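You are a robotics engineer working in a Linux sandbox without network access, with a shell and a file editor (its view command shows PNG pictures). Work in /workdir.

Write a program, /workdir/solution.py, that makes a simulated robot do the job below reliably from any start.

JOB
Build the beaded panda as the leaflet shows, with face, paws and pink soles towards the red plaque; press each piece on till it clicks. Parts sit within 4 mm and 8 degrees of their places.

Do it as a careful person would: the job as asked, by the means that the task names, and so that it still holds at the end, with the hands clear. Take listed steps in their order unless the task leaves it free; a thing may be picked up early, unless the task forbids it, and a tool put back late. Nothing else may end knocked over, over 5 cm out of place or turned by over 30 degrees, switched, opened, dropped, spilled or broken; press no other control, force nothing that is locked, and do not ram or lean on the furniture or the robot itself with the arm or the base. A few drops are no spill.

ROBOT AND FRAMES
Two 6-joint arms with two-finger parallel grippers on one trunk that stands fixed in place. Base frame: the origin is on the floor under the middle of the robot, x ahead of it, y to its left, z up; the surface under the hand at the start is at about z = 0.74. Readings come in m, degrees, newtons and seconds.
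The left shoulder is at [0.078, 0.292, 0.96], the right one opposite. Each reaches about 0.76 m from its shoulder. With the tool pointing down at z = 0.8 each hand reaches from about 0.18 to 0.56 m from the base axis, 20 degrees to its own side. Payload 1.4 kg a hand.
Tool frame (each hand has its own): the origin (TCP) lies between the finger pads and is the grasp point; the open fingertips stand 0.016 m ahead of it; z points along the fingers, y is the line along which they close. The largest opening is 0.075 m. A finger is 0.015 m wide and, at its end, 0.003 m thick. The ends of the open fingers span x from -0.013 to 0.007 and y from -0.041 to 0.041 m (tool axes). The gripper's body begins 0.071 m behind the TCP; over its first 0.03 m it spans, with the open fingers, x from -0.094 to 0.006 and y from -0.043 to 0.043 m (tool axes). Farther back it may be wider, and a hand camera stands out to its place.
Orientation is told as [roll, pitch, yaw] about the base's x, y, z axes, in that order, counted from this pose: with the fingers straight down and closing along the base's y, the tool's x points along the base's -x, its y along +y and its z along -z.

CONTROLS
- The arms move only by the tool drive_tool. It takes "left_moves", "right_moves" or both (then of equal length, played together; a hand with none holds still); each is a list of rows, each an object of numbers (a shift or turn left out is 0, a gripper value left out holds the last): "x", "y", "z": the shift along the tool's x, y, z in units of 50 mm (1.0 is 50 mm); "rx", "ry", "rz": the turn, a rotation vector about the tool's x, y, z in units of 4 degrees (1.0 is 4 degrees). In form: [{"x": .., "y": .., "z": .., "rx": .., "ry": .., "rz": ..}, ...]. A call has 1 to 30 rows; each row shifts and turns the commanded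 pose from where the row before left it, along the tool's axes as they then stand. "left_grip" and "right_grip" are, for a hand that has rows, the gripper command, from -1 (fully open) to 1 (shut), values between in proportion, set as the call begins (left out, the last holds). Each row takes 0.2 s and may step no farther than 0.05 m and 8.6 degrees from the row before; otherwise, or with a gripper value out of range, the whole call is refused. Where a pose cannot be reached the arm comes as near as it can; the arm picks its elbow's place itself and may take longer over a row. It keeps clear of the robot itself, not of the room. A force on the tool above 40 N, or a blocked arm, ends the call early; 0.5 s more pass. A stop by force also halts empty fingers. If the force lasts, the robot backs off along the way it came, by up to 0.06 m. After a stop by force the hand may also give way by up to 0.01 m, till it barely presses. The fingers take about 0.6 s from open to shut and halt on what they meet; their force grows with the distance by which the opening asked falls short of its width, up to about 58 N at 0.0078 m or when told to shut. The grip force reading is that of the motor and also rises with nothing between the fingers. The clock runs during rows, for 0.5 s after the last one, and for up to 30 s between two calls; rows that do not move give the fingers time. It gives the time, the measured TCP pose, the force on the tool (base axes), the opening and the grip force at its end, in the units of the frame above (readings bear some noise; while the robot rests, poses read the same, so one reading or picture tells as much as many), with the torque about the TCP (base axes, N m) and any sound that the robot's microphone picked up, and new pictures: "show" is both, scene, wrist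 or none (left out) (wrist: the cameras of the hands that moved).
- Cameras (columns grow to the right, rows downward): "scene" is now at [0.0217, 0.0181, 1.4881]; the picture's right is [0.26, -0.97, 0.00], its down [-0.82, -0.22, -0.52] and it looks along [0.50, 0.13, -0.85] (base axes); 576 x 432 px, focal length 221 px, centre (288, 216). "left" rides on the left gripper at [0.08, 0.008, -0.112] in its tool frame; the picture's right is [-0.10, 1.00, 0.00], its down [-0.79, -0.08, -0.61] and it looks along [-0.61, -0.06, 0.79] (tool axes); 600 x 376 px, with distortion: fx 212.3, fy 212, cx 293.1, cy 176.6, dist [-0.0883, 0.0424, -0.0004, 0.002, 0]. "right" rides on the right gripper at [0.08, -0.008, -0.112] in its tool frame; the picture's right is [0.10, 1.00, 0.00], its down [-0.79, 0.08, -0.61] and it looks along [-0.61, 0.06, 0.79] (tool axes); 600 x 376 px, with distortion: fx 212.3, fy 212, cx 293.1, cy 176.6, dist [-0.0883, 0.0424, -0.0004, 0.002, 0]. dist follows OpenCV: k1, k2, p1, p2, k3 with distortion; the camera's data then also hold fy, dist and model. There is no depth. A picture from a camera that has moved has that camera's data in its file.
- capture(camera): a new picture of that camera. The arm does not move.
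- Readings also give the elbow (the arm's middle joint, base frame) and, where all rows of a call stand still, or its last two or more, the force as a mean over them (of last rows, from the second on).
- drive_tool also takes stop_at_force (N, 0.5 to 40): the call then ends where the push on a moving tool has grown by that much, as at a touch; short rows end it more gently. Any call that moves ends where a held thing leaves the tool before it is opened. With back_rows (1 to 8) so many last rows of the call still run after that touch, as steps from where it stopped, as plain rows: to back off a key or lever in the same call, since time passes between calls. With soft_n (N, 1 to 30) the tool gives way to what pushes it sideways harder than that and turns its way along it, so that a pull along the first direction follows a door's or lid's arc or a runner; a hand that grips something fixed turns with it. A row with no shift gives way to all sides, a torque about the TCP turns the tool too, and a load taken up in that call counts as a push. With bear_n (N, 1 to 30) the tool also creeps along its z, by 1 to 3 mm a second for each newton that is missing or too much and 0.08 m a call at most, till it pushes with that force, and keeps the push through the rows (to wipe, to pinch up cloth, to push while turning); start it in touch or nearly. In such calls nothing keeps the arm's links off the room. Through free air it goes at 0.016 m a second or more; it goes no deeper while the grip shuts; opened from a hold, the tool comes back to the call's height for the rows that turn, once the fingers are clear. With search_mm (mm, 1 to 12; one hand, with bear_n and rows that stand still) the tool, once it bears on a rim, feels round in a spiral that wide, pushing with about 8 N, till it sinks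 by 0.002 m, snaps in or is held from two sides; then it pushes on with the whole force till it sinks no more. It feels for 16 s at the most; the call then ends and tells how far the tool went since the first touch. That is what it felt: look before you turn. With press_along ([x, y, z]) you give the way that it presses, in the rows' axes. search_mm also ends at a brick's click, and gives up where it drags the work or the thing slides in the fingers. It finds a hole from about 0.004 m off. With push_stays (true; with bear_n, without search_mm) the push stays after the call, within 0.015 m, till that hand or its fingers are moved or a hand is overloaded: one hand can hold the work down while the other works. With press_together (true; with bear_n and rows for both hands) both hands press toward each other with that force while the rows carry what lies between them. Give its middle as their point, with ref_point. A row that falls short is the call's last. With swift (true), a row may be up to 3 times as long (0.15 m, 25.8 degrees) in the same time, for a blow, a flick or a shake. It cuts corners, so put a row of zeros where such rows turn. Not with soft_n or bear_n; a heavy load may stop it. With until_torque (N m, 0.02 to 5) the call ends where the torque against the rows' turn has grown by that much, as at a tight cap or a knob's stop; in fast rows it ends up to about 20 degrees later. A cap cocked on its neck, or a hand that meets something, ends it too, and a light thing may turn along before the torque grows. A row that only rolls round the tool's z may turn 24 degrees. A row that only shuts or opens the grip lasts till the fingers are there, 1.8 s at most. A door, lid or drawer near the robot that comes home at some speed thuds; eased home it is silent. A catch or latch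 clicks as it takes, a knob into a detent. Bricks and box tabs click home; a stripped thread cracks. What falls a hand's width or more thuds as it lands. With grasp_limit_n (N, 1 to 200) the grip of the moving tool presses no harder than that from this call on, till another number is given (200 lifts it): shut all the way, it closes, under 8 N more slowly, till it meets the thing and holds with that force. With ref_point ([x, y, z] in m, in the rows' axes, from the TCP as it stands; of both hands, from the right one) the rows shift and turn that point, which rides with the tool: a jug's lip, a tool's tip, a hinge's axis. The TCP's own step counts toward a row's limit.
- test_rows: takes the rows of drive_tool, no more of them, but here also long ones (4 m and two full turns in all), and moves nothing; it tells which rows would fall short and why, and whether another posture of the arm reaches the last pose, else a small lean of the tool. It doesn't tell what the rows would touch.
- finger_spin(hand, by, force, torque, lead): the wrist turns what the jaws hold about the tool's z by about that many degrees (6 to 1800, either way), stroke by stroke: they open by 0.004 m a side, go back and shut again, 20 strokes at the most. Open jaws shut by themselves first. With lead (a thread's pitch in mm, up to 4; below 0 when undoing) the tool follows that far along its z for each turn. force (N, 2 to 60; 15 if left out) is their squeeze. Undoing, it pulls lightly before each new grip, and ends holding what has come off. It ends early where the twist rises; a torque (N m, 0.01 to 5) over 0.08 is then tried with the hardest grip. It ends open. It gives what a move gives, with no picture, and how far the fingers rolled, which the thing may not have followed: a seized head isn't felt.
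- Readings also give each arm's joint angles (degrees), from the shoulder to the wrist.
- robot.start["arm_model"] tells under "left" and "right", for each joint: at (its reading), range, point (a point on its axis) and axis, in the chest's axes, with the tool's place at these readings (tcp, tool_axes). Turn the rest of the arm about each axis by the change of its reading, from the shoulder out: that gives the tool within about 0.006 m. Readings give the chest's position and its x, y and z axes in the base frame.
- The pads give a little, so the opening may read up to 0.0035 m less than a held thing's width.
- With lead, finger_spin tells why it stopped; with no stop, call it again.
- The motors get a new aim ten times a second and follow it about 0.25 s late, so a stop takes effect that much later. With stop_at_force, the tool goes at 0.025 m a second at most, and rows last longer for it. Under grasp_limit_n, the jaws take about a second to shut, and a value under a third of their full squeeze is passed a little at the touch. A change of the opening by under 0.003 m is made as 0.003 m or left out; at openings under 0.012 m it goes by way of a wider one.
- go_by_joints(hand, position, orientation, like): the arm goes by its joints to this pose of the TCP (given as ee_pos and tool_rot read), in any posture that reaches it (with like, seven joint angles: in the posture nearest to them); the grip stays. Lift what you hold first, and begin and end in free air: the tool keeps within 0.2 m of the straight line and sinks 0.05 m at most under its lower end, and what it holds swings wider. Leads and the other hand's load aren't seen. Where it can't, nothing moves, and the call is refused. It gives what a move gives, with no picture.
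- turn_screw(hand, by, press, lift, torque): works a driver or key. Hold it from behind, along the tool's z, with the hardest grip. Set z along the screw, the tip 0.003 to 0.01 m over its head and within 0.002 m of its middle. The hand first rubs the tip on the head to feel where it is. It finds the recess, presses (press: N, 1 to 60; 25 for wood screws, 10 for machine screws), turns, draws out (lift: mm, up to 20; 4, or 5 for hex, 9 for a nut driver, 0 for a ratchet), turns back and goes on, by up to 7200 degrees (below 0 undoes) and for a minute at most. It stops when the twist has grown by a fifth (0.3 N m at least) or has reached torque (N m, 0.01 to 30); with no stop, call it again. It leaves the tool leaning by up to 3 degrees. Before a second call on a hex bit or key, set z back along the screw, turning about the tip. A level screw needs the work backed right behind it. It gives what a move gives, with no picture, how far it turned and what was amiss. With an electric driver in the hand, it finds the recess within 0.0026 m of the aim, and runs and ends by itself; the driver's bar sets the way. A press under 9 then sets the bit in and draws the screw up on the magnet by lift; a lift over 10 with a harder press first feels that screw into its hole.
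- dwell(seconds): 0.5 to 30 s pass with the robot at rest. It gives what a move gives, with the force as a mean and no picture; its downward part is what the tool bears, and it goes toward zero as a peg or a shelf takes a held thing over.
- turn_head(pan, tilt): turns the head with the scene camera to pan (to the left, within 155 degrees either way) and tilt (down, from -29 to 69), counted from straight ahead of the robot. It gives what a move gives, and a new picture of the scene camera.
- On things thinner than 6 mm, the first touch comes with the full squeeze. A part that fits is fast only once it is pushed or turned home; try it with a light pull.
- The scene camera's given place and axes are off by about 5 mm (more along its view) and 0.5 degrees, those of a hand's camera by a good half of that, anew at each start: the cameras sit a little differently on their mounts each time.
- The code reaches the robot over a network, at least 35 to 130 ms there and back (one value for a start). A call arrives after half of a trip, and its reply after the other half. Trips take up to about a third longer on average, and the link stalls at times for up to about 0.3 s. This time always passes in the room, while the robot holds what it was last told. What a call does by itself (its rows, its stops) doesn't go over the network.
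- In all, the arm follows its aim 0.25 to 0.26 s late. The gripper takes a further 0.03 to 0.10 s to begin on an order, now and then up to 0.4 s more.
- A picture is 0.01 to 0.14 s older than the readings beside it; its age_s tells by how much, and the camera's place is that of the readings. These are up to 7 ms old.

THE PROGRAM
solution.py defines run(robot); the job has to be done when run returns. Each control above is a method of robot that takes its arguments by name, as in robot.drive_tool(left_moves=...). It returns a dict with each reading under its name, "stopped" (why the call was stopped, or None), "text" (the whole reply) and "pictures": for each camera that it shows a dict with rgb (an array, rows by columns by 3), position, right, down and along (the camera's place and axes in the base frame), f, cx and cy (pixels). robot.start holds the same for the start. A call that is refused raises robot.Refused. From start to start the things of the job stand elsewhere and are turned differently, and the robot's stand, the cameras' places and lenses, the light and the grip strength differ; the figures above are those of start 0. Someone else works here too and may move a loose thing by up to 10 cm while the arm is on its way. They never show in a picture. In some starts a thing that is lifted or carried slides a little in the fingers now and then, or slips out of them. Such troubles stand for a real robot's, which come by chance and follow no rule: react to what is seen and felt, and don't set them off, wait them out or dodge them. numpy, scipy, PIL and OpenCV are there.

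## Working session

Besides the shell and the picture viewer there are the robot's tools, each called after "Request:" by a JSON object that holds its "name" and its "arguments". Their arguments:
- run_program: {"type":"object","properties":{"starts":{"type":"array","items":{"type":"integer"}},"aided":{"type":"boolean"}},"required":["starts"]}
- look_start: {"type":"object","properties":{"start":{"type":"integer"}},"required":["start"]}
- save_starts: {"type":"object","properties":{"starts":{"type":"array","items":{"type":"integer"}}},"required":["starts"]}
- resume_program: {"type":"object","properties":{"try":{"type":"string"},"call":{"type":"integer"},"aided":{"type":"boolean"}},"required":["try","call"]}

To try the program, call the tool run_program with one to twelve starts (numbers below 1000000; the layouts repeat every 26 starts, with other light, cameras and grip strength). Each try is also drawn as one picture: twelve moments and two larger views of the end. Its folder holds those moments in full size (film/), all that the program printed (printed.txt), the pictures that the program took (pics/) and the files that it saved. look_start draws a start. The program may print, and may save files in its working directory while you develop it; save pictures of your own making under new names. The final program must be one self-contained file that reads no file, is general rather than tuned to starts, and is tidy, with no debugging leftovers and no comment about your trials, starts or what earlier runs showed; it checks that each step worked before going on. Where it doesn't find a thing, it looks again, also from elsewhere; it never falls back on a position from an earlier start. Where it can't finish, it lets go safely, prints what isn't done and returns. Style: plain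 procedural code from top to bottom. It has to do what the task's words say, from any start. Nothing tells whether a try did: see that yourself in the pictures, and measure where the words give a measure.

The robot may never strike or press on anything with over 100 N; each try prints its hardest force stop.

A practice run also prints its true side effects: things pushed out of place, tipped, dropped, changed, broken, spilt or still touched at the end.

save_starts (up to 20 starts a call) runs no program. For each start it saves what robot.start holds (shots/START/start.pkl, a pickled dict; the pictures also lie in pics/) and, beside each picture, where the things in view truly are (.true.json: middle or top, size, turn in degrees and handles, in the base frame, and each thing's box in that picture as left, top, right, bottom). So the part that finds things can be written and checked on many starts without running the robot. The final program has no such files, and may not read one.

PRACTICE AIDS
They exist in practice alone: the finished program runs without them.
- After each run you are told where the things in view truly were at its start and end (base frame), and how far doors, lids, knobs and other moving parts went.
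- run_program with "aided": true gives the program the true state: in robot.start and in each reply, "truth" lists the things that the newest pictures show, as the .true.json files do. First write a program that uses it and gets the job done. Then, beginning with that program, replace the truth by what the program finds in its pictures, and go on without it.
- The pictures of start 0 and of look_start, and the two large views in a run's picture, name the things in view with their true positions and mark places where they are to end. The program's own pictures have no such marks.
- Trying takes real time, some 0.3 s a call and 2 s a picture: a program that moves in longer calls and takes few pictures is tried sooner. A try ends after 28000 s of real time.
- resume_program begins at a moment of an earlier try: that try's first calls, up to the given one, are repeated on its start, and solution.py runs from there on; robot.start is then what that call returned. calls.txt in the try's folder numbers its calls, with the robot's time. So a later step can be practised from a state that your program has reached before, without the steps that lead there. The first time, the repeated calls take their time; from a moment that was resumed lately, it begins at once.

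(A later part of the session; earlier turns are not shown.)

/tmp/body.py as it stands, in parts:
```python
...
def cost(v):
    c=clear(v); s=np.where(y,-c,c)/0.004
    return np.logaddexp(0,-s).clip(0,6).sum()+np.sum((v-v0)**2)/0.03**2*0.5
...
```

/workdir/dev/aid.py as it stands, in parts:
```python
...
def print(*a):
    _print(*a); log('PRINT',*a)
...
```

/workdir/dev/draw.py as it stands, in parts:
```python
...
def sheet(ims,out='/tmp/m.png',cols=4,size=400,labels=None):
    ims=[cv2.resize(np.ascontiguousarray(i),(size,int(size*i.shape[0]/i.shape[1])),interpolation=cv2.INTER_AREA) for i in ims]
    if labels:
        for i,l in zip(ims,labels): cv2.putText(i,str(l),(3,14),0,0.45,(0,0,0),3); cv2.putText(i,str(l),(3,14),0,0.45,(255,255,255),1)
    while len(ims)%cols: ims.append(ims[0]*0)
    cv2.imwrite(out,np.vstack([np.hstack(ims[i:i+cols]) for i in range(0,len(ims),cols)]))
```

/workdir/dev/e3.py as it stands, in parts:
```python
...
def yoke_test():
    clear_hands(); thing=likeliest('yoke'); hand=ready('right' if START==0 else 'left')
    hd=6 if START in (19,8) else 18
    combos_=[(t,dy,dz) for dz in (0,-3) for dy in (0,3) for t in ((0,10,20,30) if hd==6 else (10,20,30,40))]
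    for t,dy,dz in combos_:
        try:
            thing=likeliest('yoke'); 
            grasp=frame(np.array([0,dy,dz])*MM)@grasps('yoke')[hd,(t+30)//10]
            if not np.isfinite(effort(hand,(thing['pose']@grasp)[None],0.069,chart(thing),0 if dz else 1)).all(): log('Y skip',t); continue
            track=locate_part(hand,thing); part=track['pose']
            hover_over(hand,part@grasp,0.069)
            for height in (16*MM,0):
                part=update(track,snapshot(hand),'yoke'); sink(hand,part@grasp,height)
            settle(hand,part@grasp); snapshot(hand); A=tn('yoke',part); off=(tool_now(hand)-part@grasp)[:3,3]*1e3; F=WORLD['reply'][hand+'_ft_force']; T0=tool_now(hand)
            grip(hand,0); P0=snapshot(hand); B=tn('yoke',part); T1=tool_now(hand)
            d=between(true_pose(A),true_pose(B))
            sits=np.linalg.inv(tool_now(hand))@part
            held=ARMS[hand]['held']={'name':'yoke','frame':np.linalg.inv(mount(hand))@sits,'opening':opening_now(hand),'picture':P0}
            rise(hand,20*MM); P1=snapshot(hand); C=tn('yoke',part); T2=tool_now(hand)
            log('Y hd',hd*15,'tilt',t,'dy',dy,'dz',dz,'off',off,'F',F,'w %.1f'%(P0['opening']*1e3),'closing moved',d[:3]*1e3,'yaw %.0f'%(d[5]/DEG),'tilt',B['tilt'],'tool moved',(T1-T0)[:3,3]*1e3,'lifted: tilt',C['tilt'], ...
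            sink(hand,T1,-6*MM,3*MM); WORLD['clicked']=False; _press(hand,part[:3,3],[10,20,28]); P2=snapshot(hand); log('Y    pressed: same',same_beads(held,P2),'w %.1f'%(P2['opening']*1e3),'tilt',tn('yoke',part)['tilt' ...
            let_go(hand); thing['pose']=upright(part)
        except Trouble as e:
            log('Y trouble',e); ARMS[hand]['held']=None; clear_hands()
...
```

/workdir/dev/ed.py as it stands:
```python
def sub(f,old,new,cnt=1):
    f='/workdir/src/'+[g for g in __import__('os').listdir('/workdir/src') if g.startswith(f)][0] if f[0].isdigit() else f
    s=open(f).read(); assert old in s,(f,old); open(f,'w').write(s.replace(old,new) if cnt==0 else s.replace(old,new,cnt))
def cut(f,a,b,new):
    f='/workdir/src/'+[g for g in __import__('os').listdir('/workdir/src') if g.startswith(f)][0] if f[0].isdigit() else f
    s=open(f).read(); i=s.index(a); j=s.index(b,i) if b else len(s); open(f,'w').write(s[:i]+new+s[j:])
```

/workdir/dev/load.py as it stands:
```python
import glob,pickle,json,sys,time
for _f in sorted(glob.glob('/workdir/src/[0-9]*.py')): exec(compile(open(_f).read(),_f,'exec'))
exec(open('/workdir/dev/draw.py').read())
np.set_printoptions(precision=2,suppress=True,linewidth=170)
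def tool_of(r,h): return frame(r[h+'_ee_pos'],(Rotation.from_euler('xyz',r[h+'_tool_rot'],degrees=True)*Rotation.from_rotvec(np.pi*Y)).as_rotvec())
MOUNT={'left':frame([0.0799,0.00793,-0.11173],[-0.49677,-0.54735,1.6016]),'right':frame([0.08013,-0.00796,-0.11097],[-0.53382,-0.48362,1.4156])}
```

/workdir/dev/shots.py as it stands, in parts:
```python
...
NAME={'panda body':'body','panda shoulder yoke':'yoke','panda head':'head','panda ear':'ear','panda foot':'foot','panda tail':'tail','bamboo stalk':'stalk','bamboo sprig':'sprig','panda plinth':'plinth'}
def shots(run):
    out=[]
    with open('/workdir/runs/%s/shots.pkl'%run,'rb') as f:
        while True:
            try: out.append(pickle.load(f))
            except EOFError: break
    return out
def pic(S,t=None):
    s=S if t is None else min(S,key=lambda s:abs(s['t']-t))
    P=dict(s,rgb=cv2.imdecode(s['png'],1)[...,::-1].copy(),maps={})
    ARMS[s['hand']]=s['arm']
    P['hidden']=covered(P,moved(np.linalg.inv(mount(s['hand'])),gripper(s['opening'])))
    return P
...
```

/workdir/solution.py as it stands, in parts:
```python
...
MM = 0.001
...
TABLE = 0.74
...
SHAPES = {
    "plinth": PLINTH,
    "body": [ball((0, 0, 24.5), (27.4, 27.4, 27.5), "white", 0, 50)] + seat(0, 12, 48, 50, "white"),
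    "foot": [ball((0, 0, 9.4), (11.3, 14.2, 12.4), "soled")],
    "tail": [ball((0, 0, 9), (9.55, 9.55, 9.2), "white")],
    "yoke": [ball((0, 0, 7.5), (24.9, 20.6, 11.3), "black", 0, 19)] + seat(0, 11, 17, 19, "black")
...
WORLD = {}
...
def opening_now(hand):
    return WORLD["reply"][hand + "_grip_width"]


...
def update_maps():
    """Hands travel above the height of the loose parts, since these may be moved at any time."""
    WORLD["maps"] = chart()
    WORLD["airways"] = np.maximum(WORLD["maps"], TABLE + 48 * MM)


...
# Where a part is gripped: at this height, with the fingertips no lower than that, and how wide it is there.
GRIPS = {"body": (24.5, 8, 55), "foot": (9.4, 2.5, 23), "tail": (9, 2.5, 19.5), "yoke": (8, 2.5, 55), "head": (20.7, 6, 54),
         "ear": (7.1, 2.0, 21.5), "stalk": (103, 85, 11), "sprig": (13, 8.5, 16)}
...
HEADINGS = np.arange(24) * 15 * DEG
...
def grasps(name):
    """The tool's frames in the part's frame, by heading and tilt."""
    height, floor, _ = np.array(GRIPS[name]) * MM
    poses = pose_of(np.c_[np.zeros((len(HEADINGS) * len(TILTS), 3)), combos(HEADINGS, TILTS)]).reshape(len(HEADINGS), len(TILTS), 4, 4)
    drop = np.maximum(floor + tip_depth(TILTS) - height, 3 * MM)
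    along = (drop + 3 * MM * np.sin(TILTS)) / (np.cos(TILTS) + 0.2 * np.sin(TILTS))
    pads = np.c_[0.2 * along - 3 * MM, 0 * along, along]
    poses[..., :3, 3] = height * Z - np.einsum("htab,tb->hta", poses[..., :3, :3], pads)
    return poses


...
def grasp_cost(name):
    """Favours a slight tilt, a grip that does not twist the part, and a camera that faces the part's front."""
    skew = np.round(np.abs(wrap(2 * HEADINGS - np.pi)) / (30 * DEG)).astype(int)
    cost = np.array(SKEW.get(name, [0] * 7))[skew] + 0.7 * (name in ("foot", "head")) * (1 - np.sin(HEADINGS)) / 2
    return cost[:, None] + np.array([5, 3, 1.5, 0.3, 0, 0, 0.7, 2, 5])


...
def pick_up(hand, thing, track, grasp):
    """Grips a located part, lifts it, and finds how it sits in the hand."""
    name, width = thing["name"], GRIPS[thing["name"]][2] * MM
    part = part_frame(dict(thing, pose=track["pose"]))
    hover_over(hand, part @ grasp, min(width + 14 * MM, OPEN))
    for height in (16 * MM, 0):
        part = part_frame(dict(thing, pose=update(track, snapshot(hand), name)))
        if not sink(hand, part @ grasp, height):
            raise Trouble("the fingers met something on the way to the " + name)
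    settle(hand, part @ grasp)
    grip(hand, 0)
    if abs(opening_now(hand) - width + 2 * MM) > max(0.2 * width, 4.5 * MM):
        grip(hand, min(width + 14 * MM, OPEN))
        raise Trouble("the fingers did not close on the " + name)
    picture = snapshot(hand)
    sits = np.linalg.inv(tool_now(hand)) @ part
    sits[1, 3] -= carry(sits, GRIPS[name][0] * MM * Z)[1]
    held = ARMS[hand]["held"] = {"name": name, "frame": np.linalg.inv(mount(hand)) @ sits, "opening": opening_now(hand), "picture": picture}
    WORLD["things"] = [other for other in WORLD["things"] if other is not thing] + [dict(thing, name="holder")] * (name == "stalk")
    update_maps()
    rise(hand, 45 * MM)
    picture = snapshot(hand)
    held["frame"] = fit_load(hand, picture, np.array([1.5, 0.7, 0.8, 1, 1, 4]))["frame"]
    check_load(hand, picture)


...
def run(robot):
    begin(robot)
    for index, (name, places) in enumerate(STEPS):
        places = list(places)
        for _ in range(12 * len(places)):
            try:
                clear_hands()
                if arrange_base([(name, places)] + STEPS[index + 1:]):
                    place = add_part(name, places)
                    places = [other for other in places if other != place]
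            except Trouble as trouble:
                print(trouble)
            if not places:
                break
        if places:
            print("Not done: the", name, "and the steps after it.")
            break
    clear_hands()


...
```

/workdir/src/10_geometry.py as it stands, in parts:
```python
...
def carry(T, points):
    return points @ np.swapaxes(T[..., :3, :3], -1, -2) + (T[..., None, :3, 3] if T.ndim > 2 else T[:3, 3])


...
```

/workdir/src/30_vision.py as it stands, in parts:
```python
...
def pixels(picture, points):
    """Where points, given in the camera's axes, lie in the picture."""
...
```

View /tmp/m.png

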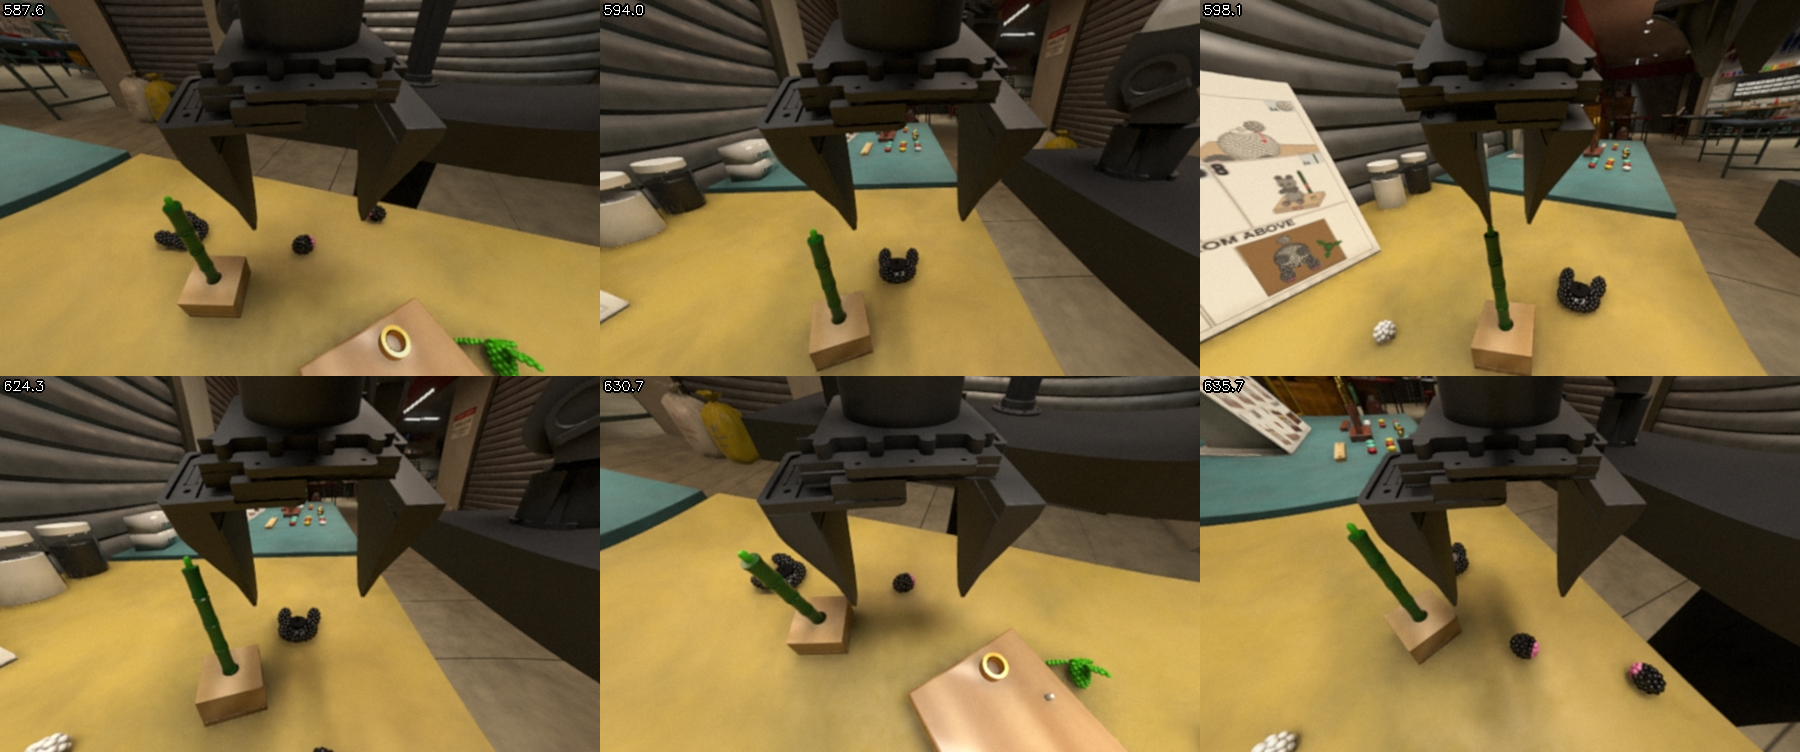

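```bash
cd /workdir; for s in 0 17 19 8; do echo == $s; grep -E " Y " runs/022_start$s/out.txt | cut -c8-200 | paste - - 2>/dev/null | sed 's/closing moved/cm/; s/tool moved/tm/; s/  */ /g' | cut -c1-250; done
```

```text
== 0
Y skip 10	Y hd 270 tilt 20 dy 0 dz 0 off [ 0.4 -0.9 -0.7] F [-0.6, -0.3, -0.2] w 48.0 cm [ 0.9 -0.8 0. ] yaw 2 tilt 1 tm [-0. 0. -0.1] lifted: tilt 1 z -0.9 same True w 48.0
Y pressed: same True w 48.0 tilt 0	Y skip 30
Y skip 40	Y skip 10
Y hd 270 tilt 20 dy 3 dz 0 off [ 0.4 0.1 -0.5] F [0.0, 0.7, 1.3] w 48.0 cm [ 1.2 -0.8 0. ] yaw -0 tilt 0 tm [-0.5 -1. 0. ] lifted: tilt 0 z -1.2 same True w 48.0	Y pressed: same True w 48.0 tilt 0
Y skip 30	Y skip 40
Y skip 10	Y hd 270 tilt 20 dy 0 dz -3 off [ 0.4 -0. 1.8] F [-0.6, 0.4, 3.9] w 48.0 cm [ 1.2 -0.8 -1. ] yaw -0 tilt 2 tm [ 0.2 -0.3 0. ] lifted: tilt 3 z -1.4 same True w 48.0
Y pressed: same True w 48.0 tilt 2	Y hd 270 tilt 30 dy 0 dz -3 off [ 1.1 -0. 1.2] F [-0.1, 1.0, 2.5] w 48.0 cm [ 1.3 -0.8 0. ] yaw -1 tilt 0 tm [ 0.1 -0.4 0. ] lifted: tilt 1 z -0.7 same True w 48.0
Y trouble stopped in row 7 (right hand): the arm was blocked (hand on something outside); the commanded pose is now the measured one	Y hd 270 tilt 40 dy 0 dz -3 off [-0.1 -0.3 0.7] F [-0.8, -0.4, 2.4] w 48.0 cm [ 0.2 -1. 0. ] yaw -0 tilt 0 tm [ 1.1 0
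Y trouble stopped in row 10 (right hand): the arm was blocked (hand on something outside); the commanded pose is now the measured one	Y skip 10
Y hd 270 tilt 20 dy 3 dz -3 off [-0.1 0.1 1.3] F [0.3, 0.4, 2.7] w 48.0 cm [ 1.2 -0.8 0. ] yaw -0 tilt 0 tm [ 0.8 -0.2 -0.1] lifted: tilt 3 z -1.3 same True w 48.0	Y trouble stopped in row 6 (right hand): the arm was blocked (hand on something outsid
Y hd 270 tilt 30 dy 3 dz -3 off [0.1 0.5 1.5] F [-0.5, 0.7, 3.4] w 48.0 cm [ 1.6 -3.8 0. ] yaw -0 tilt 1 tm [ 4.1 0.3 -0.1] lifted: tilt 2 z -2.3 same True w 48.0	Y trouble stopped in row 9 (right hand): the arm was blocked (hand on something outside
Y hd 270 tilt 40 dy 3 dz -3 off [1.9 0.7 1. ] F [-1.4, -0.9, 2.5] w 48.0 cm [-0.8 -2.1 0. ] yaw 1 tilt 0 tm [ 1. -0.7 -0.1] lifted: tilt 3 z -2.4 same True w 48.0	Y trouble stopped in row 10 (right hand): the arm was blocked (hand on something outsid
== 17
Y hd 270 tilt 10 dy 0 dz 0 off [-0.5 0. 1.6] F [-1.5, 1.5, 2.9] w 50.6 cm [ 0.3 -0. 0. ] yaw -2 tilt 1 tm [ 0.3 -0.4 0. ] lifted: tilt 1 z -1.6 same True w 50.2	Y pressed: same True w 49.6 tilt 1
Y hd 270 tilt 20 dy 0 dz 0 off [-0. 0.5 1.4] F [-1.8, 0.1, 2.8] w 48.0 cm [ 0.4 -0.9 0. ] yaw -0 tilt 0 tm [ 1.1 -0.4 -0. ] lifted: tilt 1 z 0.2 same True w 48.0	Y pressed: same True w 48.0 tilt 0
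Y hd 270 tilt 30 dy 0 dz 0 off [-0.4 0.6 1.4] F [-0.2, 0.3, 3.7] w 48.0 cm [-2. -0.8 0. ] yaw 1 tilt 0 tm [-1.3 -0.4 -0.2] lifted: tilt 1 z 0.2 same True w 48.0	Y pressed: same True w 48.0 tilt 0
Y hd 270 tilt 40 dy 0 dz 0 off [-0.5 0. 0.7] F [-1.0, 0.2, 1.8] w 48.0 cm [-1.7 -1.6 0. ] yaw 1 tilt 0 tm [ 0. -0. -0.2] lifted: tilt 1 z -0.7 same True w 48.0	Y pressed: same True w 48.0 tilt 0
Y hd 270 tilt 10 dy 3 dz 0 off [ 0. -0.4 1.7] F [-0.4, 0.6, 2.9] w 48.0 cm [-3.1 -1. -1. ] yaw 2 tilt 2 tm [-1.3 0.6 -0.4] lifted: tilt 3 z -1.3 same True w 48.0	Y pressed: same True w 48.0 tilt 2
Y hd 270 tilt 20 dy 3 dz 0 off [-1.2 0.3 1.4] F [0.1, 1.6, 4.1] w 48.0 cm [-1.9 -0.6 0. ] yaw 0 tilt 0 tm [-0.3 0.3 -0.1] lifted: tilt 1 z -1.3 same True w 48.0	Y pressed: same True w 48.0 tilt 0
Y hd 270 tilt 30 dy 3 dz 0 off [ 0.5 -0.4 1.3] F [1.5, 0.4, 2.4] w 48.0 cm [-1.9 -0.5 0. ] yaw -0 tilt 0 tm [-1.8 0.9 -0.3] lifted: tilt 0 z -0.7 same True w 48.0	Y pressed: same True w 48.0 tilt 1
Y hd 270 tilt 40 dy 3 dz 0 off [-2. -0.2 0.5] F [-0.6, 1.8, 3.1] w 48.0 cm [ 2.3 -1.5 0. ] yaw 1 tilt 1 tm [ 3.9 -1.8 0.5] lifted: tilt 1 z -0.3 same True w 48.0	Y pressed: same True w 48.0 tilt 0
Y hd 270 tilt 10 dy 0 dz -3 off [-0.1 -0.2 4.2] F [-0.1, 0.1, 8.2] w 48.0 cm [-1.3 -3.4 -1. ] yaw -0 tilt 1 tm [-0.7 0.8 0.2] lifted: tilt 1 z -1.9 same True w 48.0	Y pressed: same True w 48.0 tilt 1
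Y hd 270 tilt 20 dy 0 dz -3 off [ 0.7 -0.7 3.7] F [-0.5, 0.1, 7.2] w 48.0 cm [-3.9 -2.7 0. ] yaw 2 tilt 1 tm [-3.7 0.9 -0.4] lifted: tilt 2 z -1.8 same True w 48.0	Y pressed: same True w 48.0 tilt 1
Y hd 270 tilt 30 dy 0 dz -3 off [-0.8 -0.7 3.3] F [-1.3, 2.5, 7.3] w 48.0 cm [-2. -1.2 0. ] yaw 1 tilt 0 tm [-0.8 0.7 -0.2] lifted: tilt 0 z -0.8 same True w 48.0	Y pressed: same True w 48.0 tilt 0
Y hd 270 tilt 40 dy 0 dz -3 off [ 0.2 -1.3 2.5] F [-0.5, 2.1, 5.4] w 48.0 cm [-0.1 -1. 0. ] yaw 1 tilt 0 tm [-0.1 0.1 -0.1] lifted: tilt 1 z -1.7 same True w 48.0	Y pressed: same True w 48.0 tilt 1
Y hd 270 tilt 10 dy 3 dz -3 off [-0.4 -0.2 3.9] F [-0.5, -0.4, 8.4] w 48.0 cm [-2.7 -2.2 0. ] yaw -1 tilt 0 tm [-1.3 -0. -0.2] lifted: tilt 1 z -1.5 same True w 48.0	Y pressed: same True w 48.0 tilt 0
Y hd 270 tilt 20 dy 3 dz -3 off [-0.6 -0.6 3.6] F [-1.4, 2.2, 8.1] w 48.0 cm [ 1.1 -0.9 0. ] yaw -0 tilt 0 tm [ 1.3 -1. 0.2] lifted: tilt 0 z -0.4 same True w 48.0	Y pressed: same True w 48.0 tilt 0
Y hd 270 tilt 30 dy 3 dz -3 off [-0.6 0.1 2.9] F [-0.7, 2.9, 9.3] w 48.0 cm [-2. -1. 0.] yaw 0 tilt 1 tm [-0.5 -1.4 -0.1] lifted: tilt 0 z -1.6 same True w 48.0	Y pressed: same True w 48.0 tilt 1
Y hd 270 tilt 40 dy 3 dz -3 off [-1.2 -0.5 2.7] F [-4.4, 3.8, 8.3] w 48.0 cm [ 5. -3. 0.] yaw 0 tilt 1 tm [ 5.5 -3. 0.3] lifted: tilt 1 z -1.4 same True w 48.0	Y pressed: same True w 48.0 tilt 1
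== 19
Y hd 90 tilt 0 dy 0 dz 0 off [-0.2 -0.4 -0. ] F [0.4, 0.5, 0.0] w 47.9 cm [-1.2 -0.7 0. ] yaw 0 tilt 0 tm [ 0.1 -0.7 -0.6] lifted: tilt 0 z 0.3 same True w 47.9	Y pressed: same True w 47.9 tilt 0
Y hd 90 tilt 10 dy 0 dz 0 off [ 0.4 -0.3 -0.1] F [0.6, 0.4, 0.0] w 47.9 cm [-0.8 -2.9 0. ] yaw 1 tilt 1 tm [0.3 0. 0.1] lifted: tilt 1 z 0.7 same True w 47.9	Y pressed: same True w 47.9 tilt 0
Y skip 20	Y skip 30
Y hd 90 tilt 0 dy 3 dz 0 off [-0. 0.4 0.6] F [-0.6, -0.7, 0.2] w 47.9 cm [0. 0. 0.] yaw 0 tilt 0 tm [ 1.3 -1.6 1.8] lifted: tilt 0 z -0.0 same True w 47.9	Y pressed: same True w 47.9 tilt 0
Y hd 90 tilt 10 dy 3 dz 0 off [ 0.2 -0.6 0.1] F [0.4, 0.1, -0.1] w 47.9 cm [-1. 0.2 0. ] yaw 0 tilt 0 tm [ 0.2 -0.2 1.1] lifted: tilt 0 z 0.5 same True w 47.9	Y pressed: same True w 47.9 tilt 0
Y skip 20	Y skip 30
Y hd 90 tilt 0 dy 0 dz -3 off [0.1 0. 0.1] F [-0.4, 0.3, 0.2] w 48.0 cm [-0. 0. 0.] yaw 0 tilt 0 tm [ 0.3 -0.5 -0.3] lifted: tilt 0 z 0.0 same True w 48.0	Y pressed: same True w 48.0 tilt 0
Y hd 90 tilt 10 dy 0 dz -3 off [-0.3 0.4 -0.8] F [0.2, -0.4, 0.1] w 47.9 cm [-2.9 -3.5 0. ] yaw 1 tilt 1 tm [-1. 0.6 0.9] lifted: tilt 0 z 0.3 same True w 47.9	Y pressed: same True w 47.9 tilt 1
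Y hd 90 tilt 20 dy 0 dz -3 off [ 0.6 -0.6 -0.3] F [0.2, 0.7, 1.3] w 47.9 cm [-1.4 -4.9 0. ] yaw 2 tilt 1 tm [-0.6 0.7 0.2] lifted: tilt 1 z -0.5 same True w 47.9	Y trouble a move fell short
Y skip 30	Y hd 90 tilt 0 dy 3 dz -3 off [ 0.2 0. -0.6] F [-0.2, -0.1, 0.9] w 47.9 cm [-1.1 0.2 0. ] yaw 1 tilt 0 tm [-0. -0.1 -0. ] lifted: tilt 2 z 0.7 same True w 47.9
Y pressed: same True w 47.9 tilt 1	Y hd 90 tilt 10 dy 3 dz -3 off [-0.8 -0.1 -0.5] F [0.0, -1.1, -0.6] w 47.9 cm [-1.1 -0.9 0. ] yaw 0 tilt 0 tm [ 0.4 -0.6 -0.2] lifted: tilt 3 z 0.8 same True w 47.9
Y trouble a move fell short	Y skip 20
Y skip 30	
== 8
```

```bash
cd /workdir; grep -h "DROP\|TOPPLED" runs/022_start{2,3,4,5,12,13,14,15}/out.txt -H | grep -v "(0, \|(1, " | sed 's/runs.022_start//; s/.out.txt//' | awk '{k=$1$3$4; if(!(k in s) || $3=="DROP"){print}; s[k]=1}' | cut -c1-150; cat > /tmp/top.py <<'E'
exec(open('/workdir/dev/shots.py').read())
import re
CASES=[]
for st in (2,4,5,12,13,14,15):
    run='022_start%d'%st; S=None; last=None
    for l in open('/workdir/runs/%s/out.txt'%run):
        if 'TOPPLED' in l:
            S=S or shots(run); t=float(l.split()[0]); name=l.split()[2]; c=eval(l[l.index('['):])
            if last!=(name,c): CASES.append(dict(run=run,name=name,c=np.array(c),shots=[])); last=(name,c)
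            CASES[-1]['shots'].append(min(S,key=lambda s:abs(s['t']-t)))
pickle.dump(CASES,open('/workdir/dev/toppled.pkl','wb'))
ims=[];lab=[]
for C in CASES:
    for s in (C['shots']+[C['shots'][-1]]*5)[:5]:
        P=pic(s); t=[t for t in s['truth'] if NAME.get(t['name'])==C['name']]
        c=np.array(t[0]['centre']) if t else C['c']
        p=carry(np.linalg.inv(P['camera']),c); uv=pixels(P,p); h=int(P['f']*(0.08 if C['name']=='stalk' else 0.045 if C['name'] in('head','body','sprig') else 0.025)/p[2])
        ims.append(cv2.resize(cv2.getRectSubPix(P['rgb'],(2*h,2*h),tuple(map(float,uv))),(200,200),interpolation=cv2.INTER_CUBIC)[::-1,::-1,::-1]); lab.append('%s %s %s'%(C['run'][9:],C['name'],t and t[0]['tilt']))
sheet(ims,cols=10,size=200,labels=lab)
E
OMP_NUM_THREADS=1 python /tmp/top.py
```

```text
2: 489.5 DROP body 0.06 (48, [0.373, -0.078, 0.772], 'dist 38')
2: 533.0 TOPPLED body [0.373, -0.078, 0.772]
4: 468.9 DROP head 0.11 (120, [0.337, -0.047, 0.762], 'dist 74')
4: 481.6 TOPPLED head [0.337, -0.047, 0.762]
5: 444.5 DROP head 0.11 (124, [0.538, -0.201, 0.758], 'dist 219')
5: 454.6 TOPPLED head [0.538, -0.201, 0.758]
12: 450.8 DROP tail 0.11 (79, [0.423, 0.137, 0.749], 'dist 47')
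12: 460.8 TOPPLED tail [0.423, 0.137, 0.749]
12:1127.2 DROP sprig 0.11 (120, [0.567, -0.185, 0.747], 'dist 90')
12:1137.0 TOPPLED sprig [0.567, -0.185, 0.747]
12:1143.1 TOPPLED sprig [0.567, -0.185, 0.747]
12:1147.6 TOPPLED sprig [0.567, -0.185, 0.747]
12:1154.3 TOPPLED sprig [0.567, -0.185, 0.747]
12:1159.0 TOPPLED sprig [0.567, -0.185, 0.747]
12:1292.1 DROP head 0.06 (125, [0.589, -0.154, 0.761], 'dist 131')
12:1301.7 TOPPLED head [0.589, -0.154, 0.761]
12:1304.2 TOPPLED head [0.589, -0.154, 0.761]
12:1309.1 TOPPLED head [0.589, -0.154, 0.761]
12:1314.4 TOPPLED head [0.589, -0.154, 0.761]
12:1317.1 TOPPLED head [0.589, -0.154, 0.761]
14: 179.3 DROP sprig 0.06 (120, [0.386, 0.071, 0.747], 'dist 57')
14: 189.9 TOPPLED sprig [0.386, 0.071, 0.747]
14: 377.2 DROP head 0.11 (128, [0.651, 0.091, 0.757], 'dist 249')
14: 387.4 TOPPLED head [0.651, 0.091, 0.757]
14: 680.5 DROP stalk 0.06 (90, [0.336, 0.076, 0.746], 'dist 81')
14: 692.3 TOPPLED stalk [0.336, 0.076, 0.746]
15: 299.3 DROP stalk 0.03 (90, [0.402, 0.005, 0.746], 'dist 81')
15: 311.1 TOPPLED stalk [0.402, 0.005, 0.746]
15: 628.0 DROP tail 0.06 (111, [0.424, 0.109, 0.749], 'dist 41')
15: 639.8 TOPPLED tail [0.424, 0.109, 0.749]
```

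View /tmp/m.png

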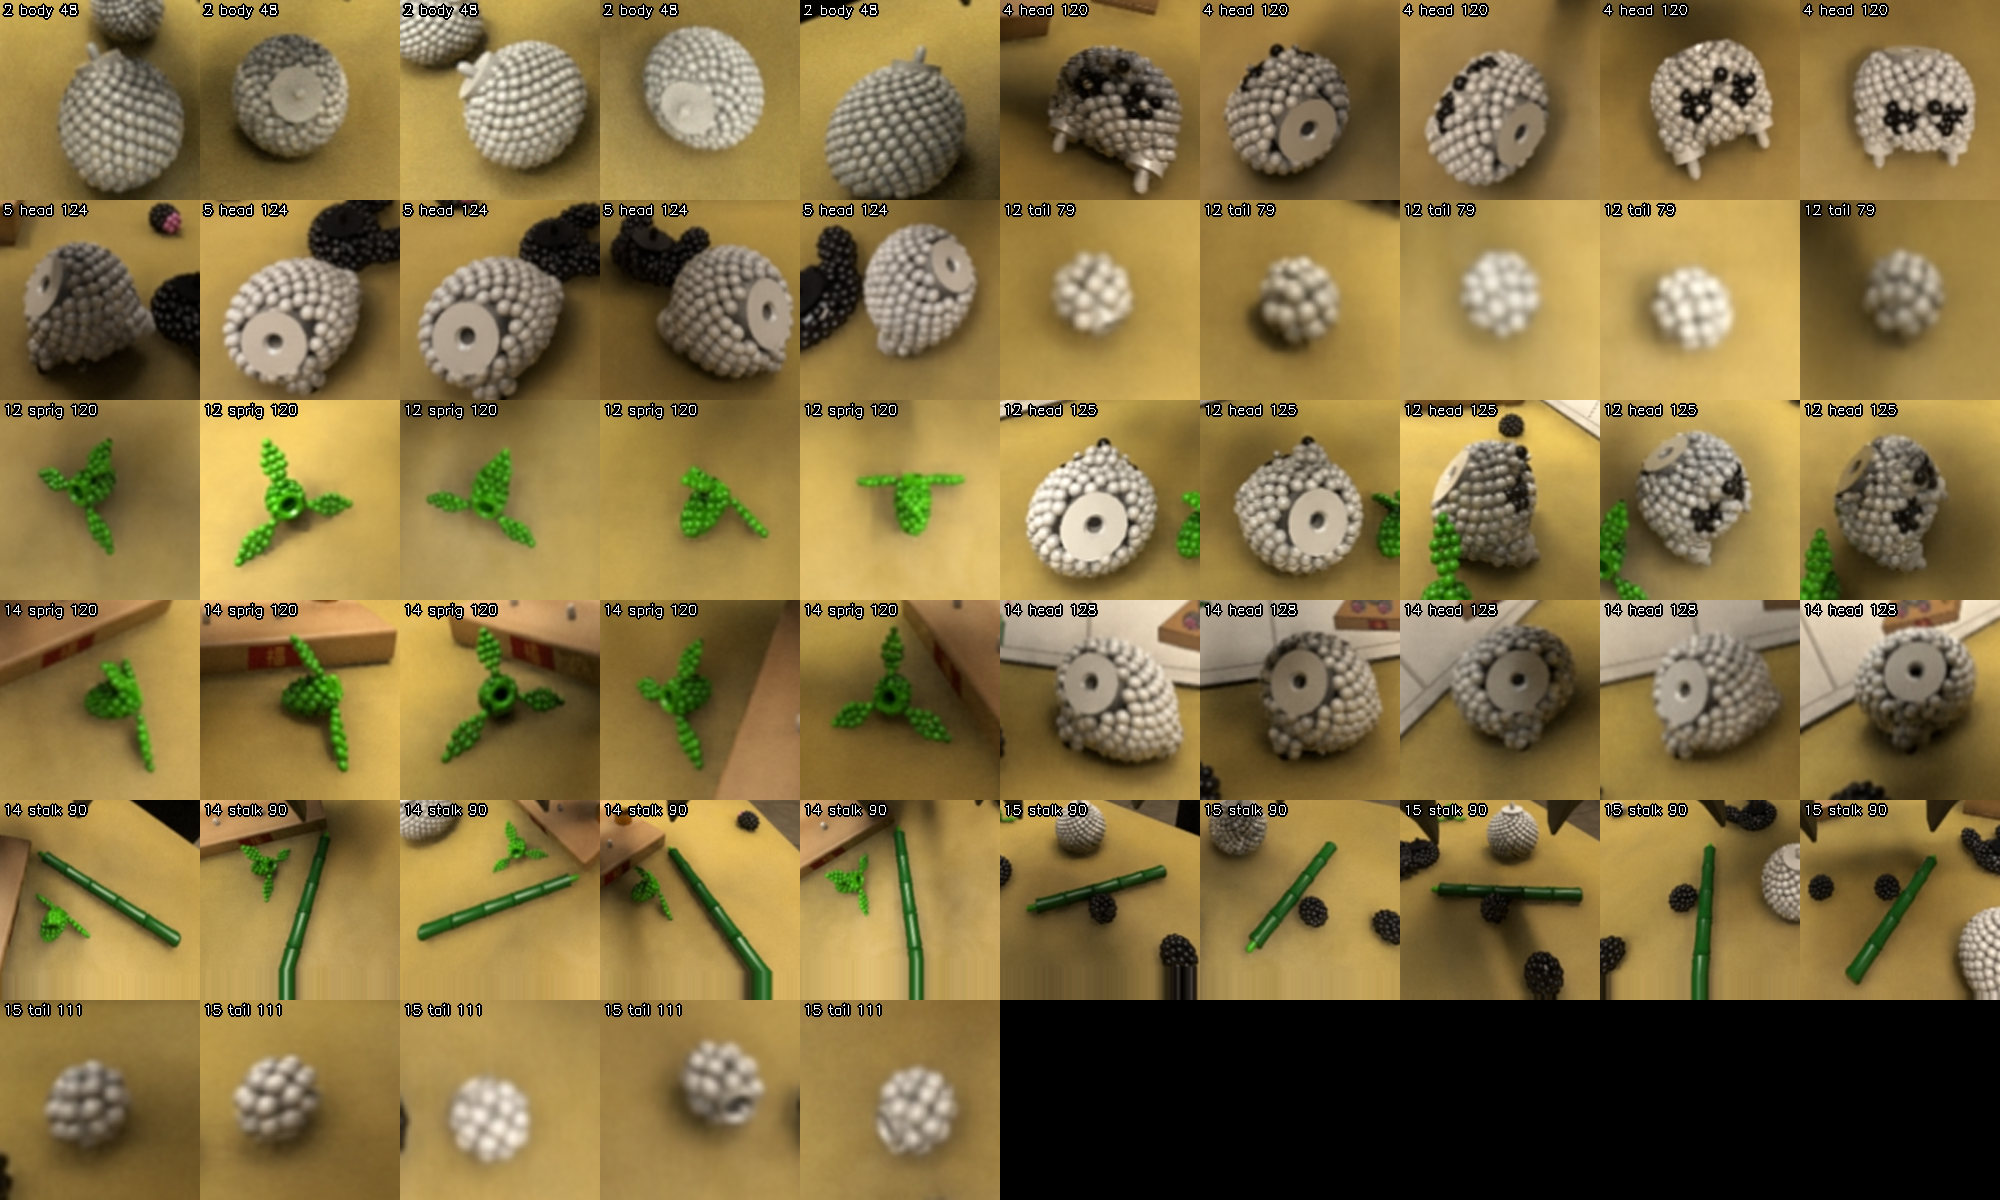

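```bash
cd /workdir; cat > /tmp/e.py <<'E'
exec(open('dev/ed.py').read())
sub('60','''np.maximum(WORLD["maps"], TABLE + 48 * MM)''','''np.maximum(WORLD["maps"] + 6 * MM, TABLE + 48 * MM)''')
sub('80','''    if abs(opening_now(hand) - width + 2 * MM) > max(0.2 * width, 4.5 * MM):
''','''    core, whole = (np.ptp(np.vstack([piece for piece, _ in pieces]) @ grasp[:3, 1]) for pieces in (SHAPES[name][:1], SHAPES[name]))
    if not core - 5 * MM < opening_now(hand) < whole + 3 * MM:
''')
sub('75','''    return cost[:, None] + np.array([5, 3, 1.5, 0.3, 0, 0, 0.7, 2, 5])
''','''    on_paws = (name == "yoke") * (np.sin(HEADINGS) < 0)[:, None] * np.array([np.inf] * 4 + [6, 0, 0, 0, 0] if name == "yoke" else 0)
    return cost[:, None] + np.array([5, 3, 1.5, 0.3, 0, 0, 0.7, 2, 5]) + on_paws
''')
sub('75','''    on_paws = (name == "yoke") * (np.sin(HEADINGS) < 0)[:, None] * np.array([np.inf] * 4 + [6, 0, 0, 0, 0] if name == "yoke" else 0)
''','''    on_paws = np.where((name == "yoke") & (np.sin(HEADINGS) < 0)[:, None], [np.inf] * 4 + [6, 0, 0, 0, 0], 0)
''')
sub('75','''    poses[..., :3, 3] = height * Z - np.einsum''','''    poses[..., :3, 3] = height * Z + (name == "yoke") * 2 * MM * Y - np.einsum''')
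sub('75','''"yoke": (8, 2.5, 55)''','''"yoke": (8, 2.0, 55)''')
sub('90','''        for _ in range(12 * len(places)):''','''        for _ in range(6 * len(places)):''')
E
python /tmp/e.py; cat src/*.py dev/aid.py > solution.py; OMP_NUM_THREADS=1 python -c "
exec(open('dev/world.py').read())
print(grasp_cost('yoke')[[6,18]])"
```

```text
[[5.  3.  1.5 0.3 0.  0.  0.7 2.  5. ]
 [inf inf inf inf 6.  0.  0.7 2.  5. ]]
```

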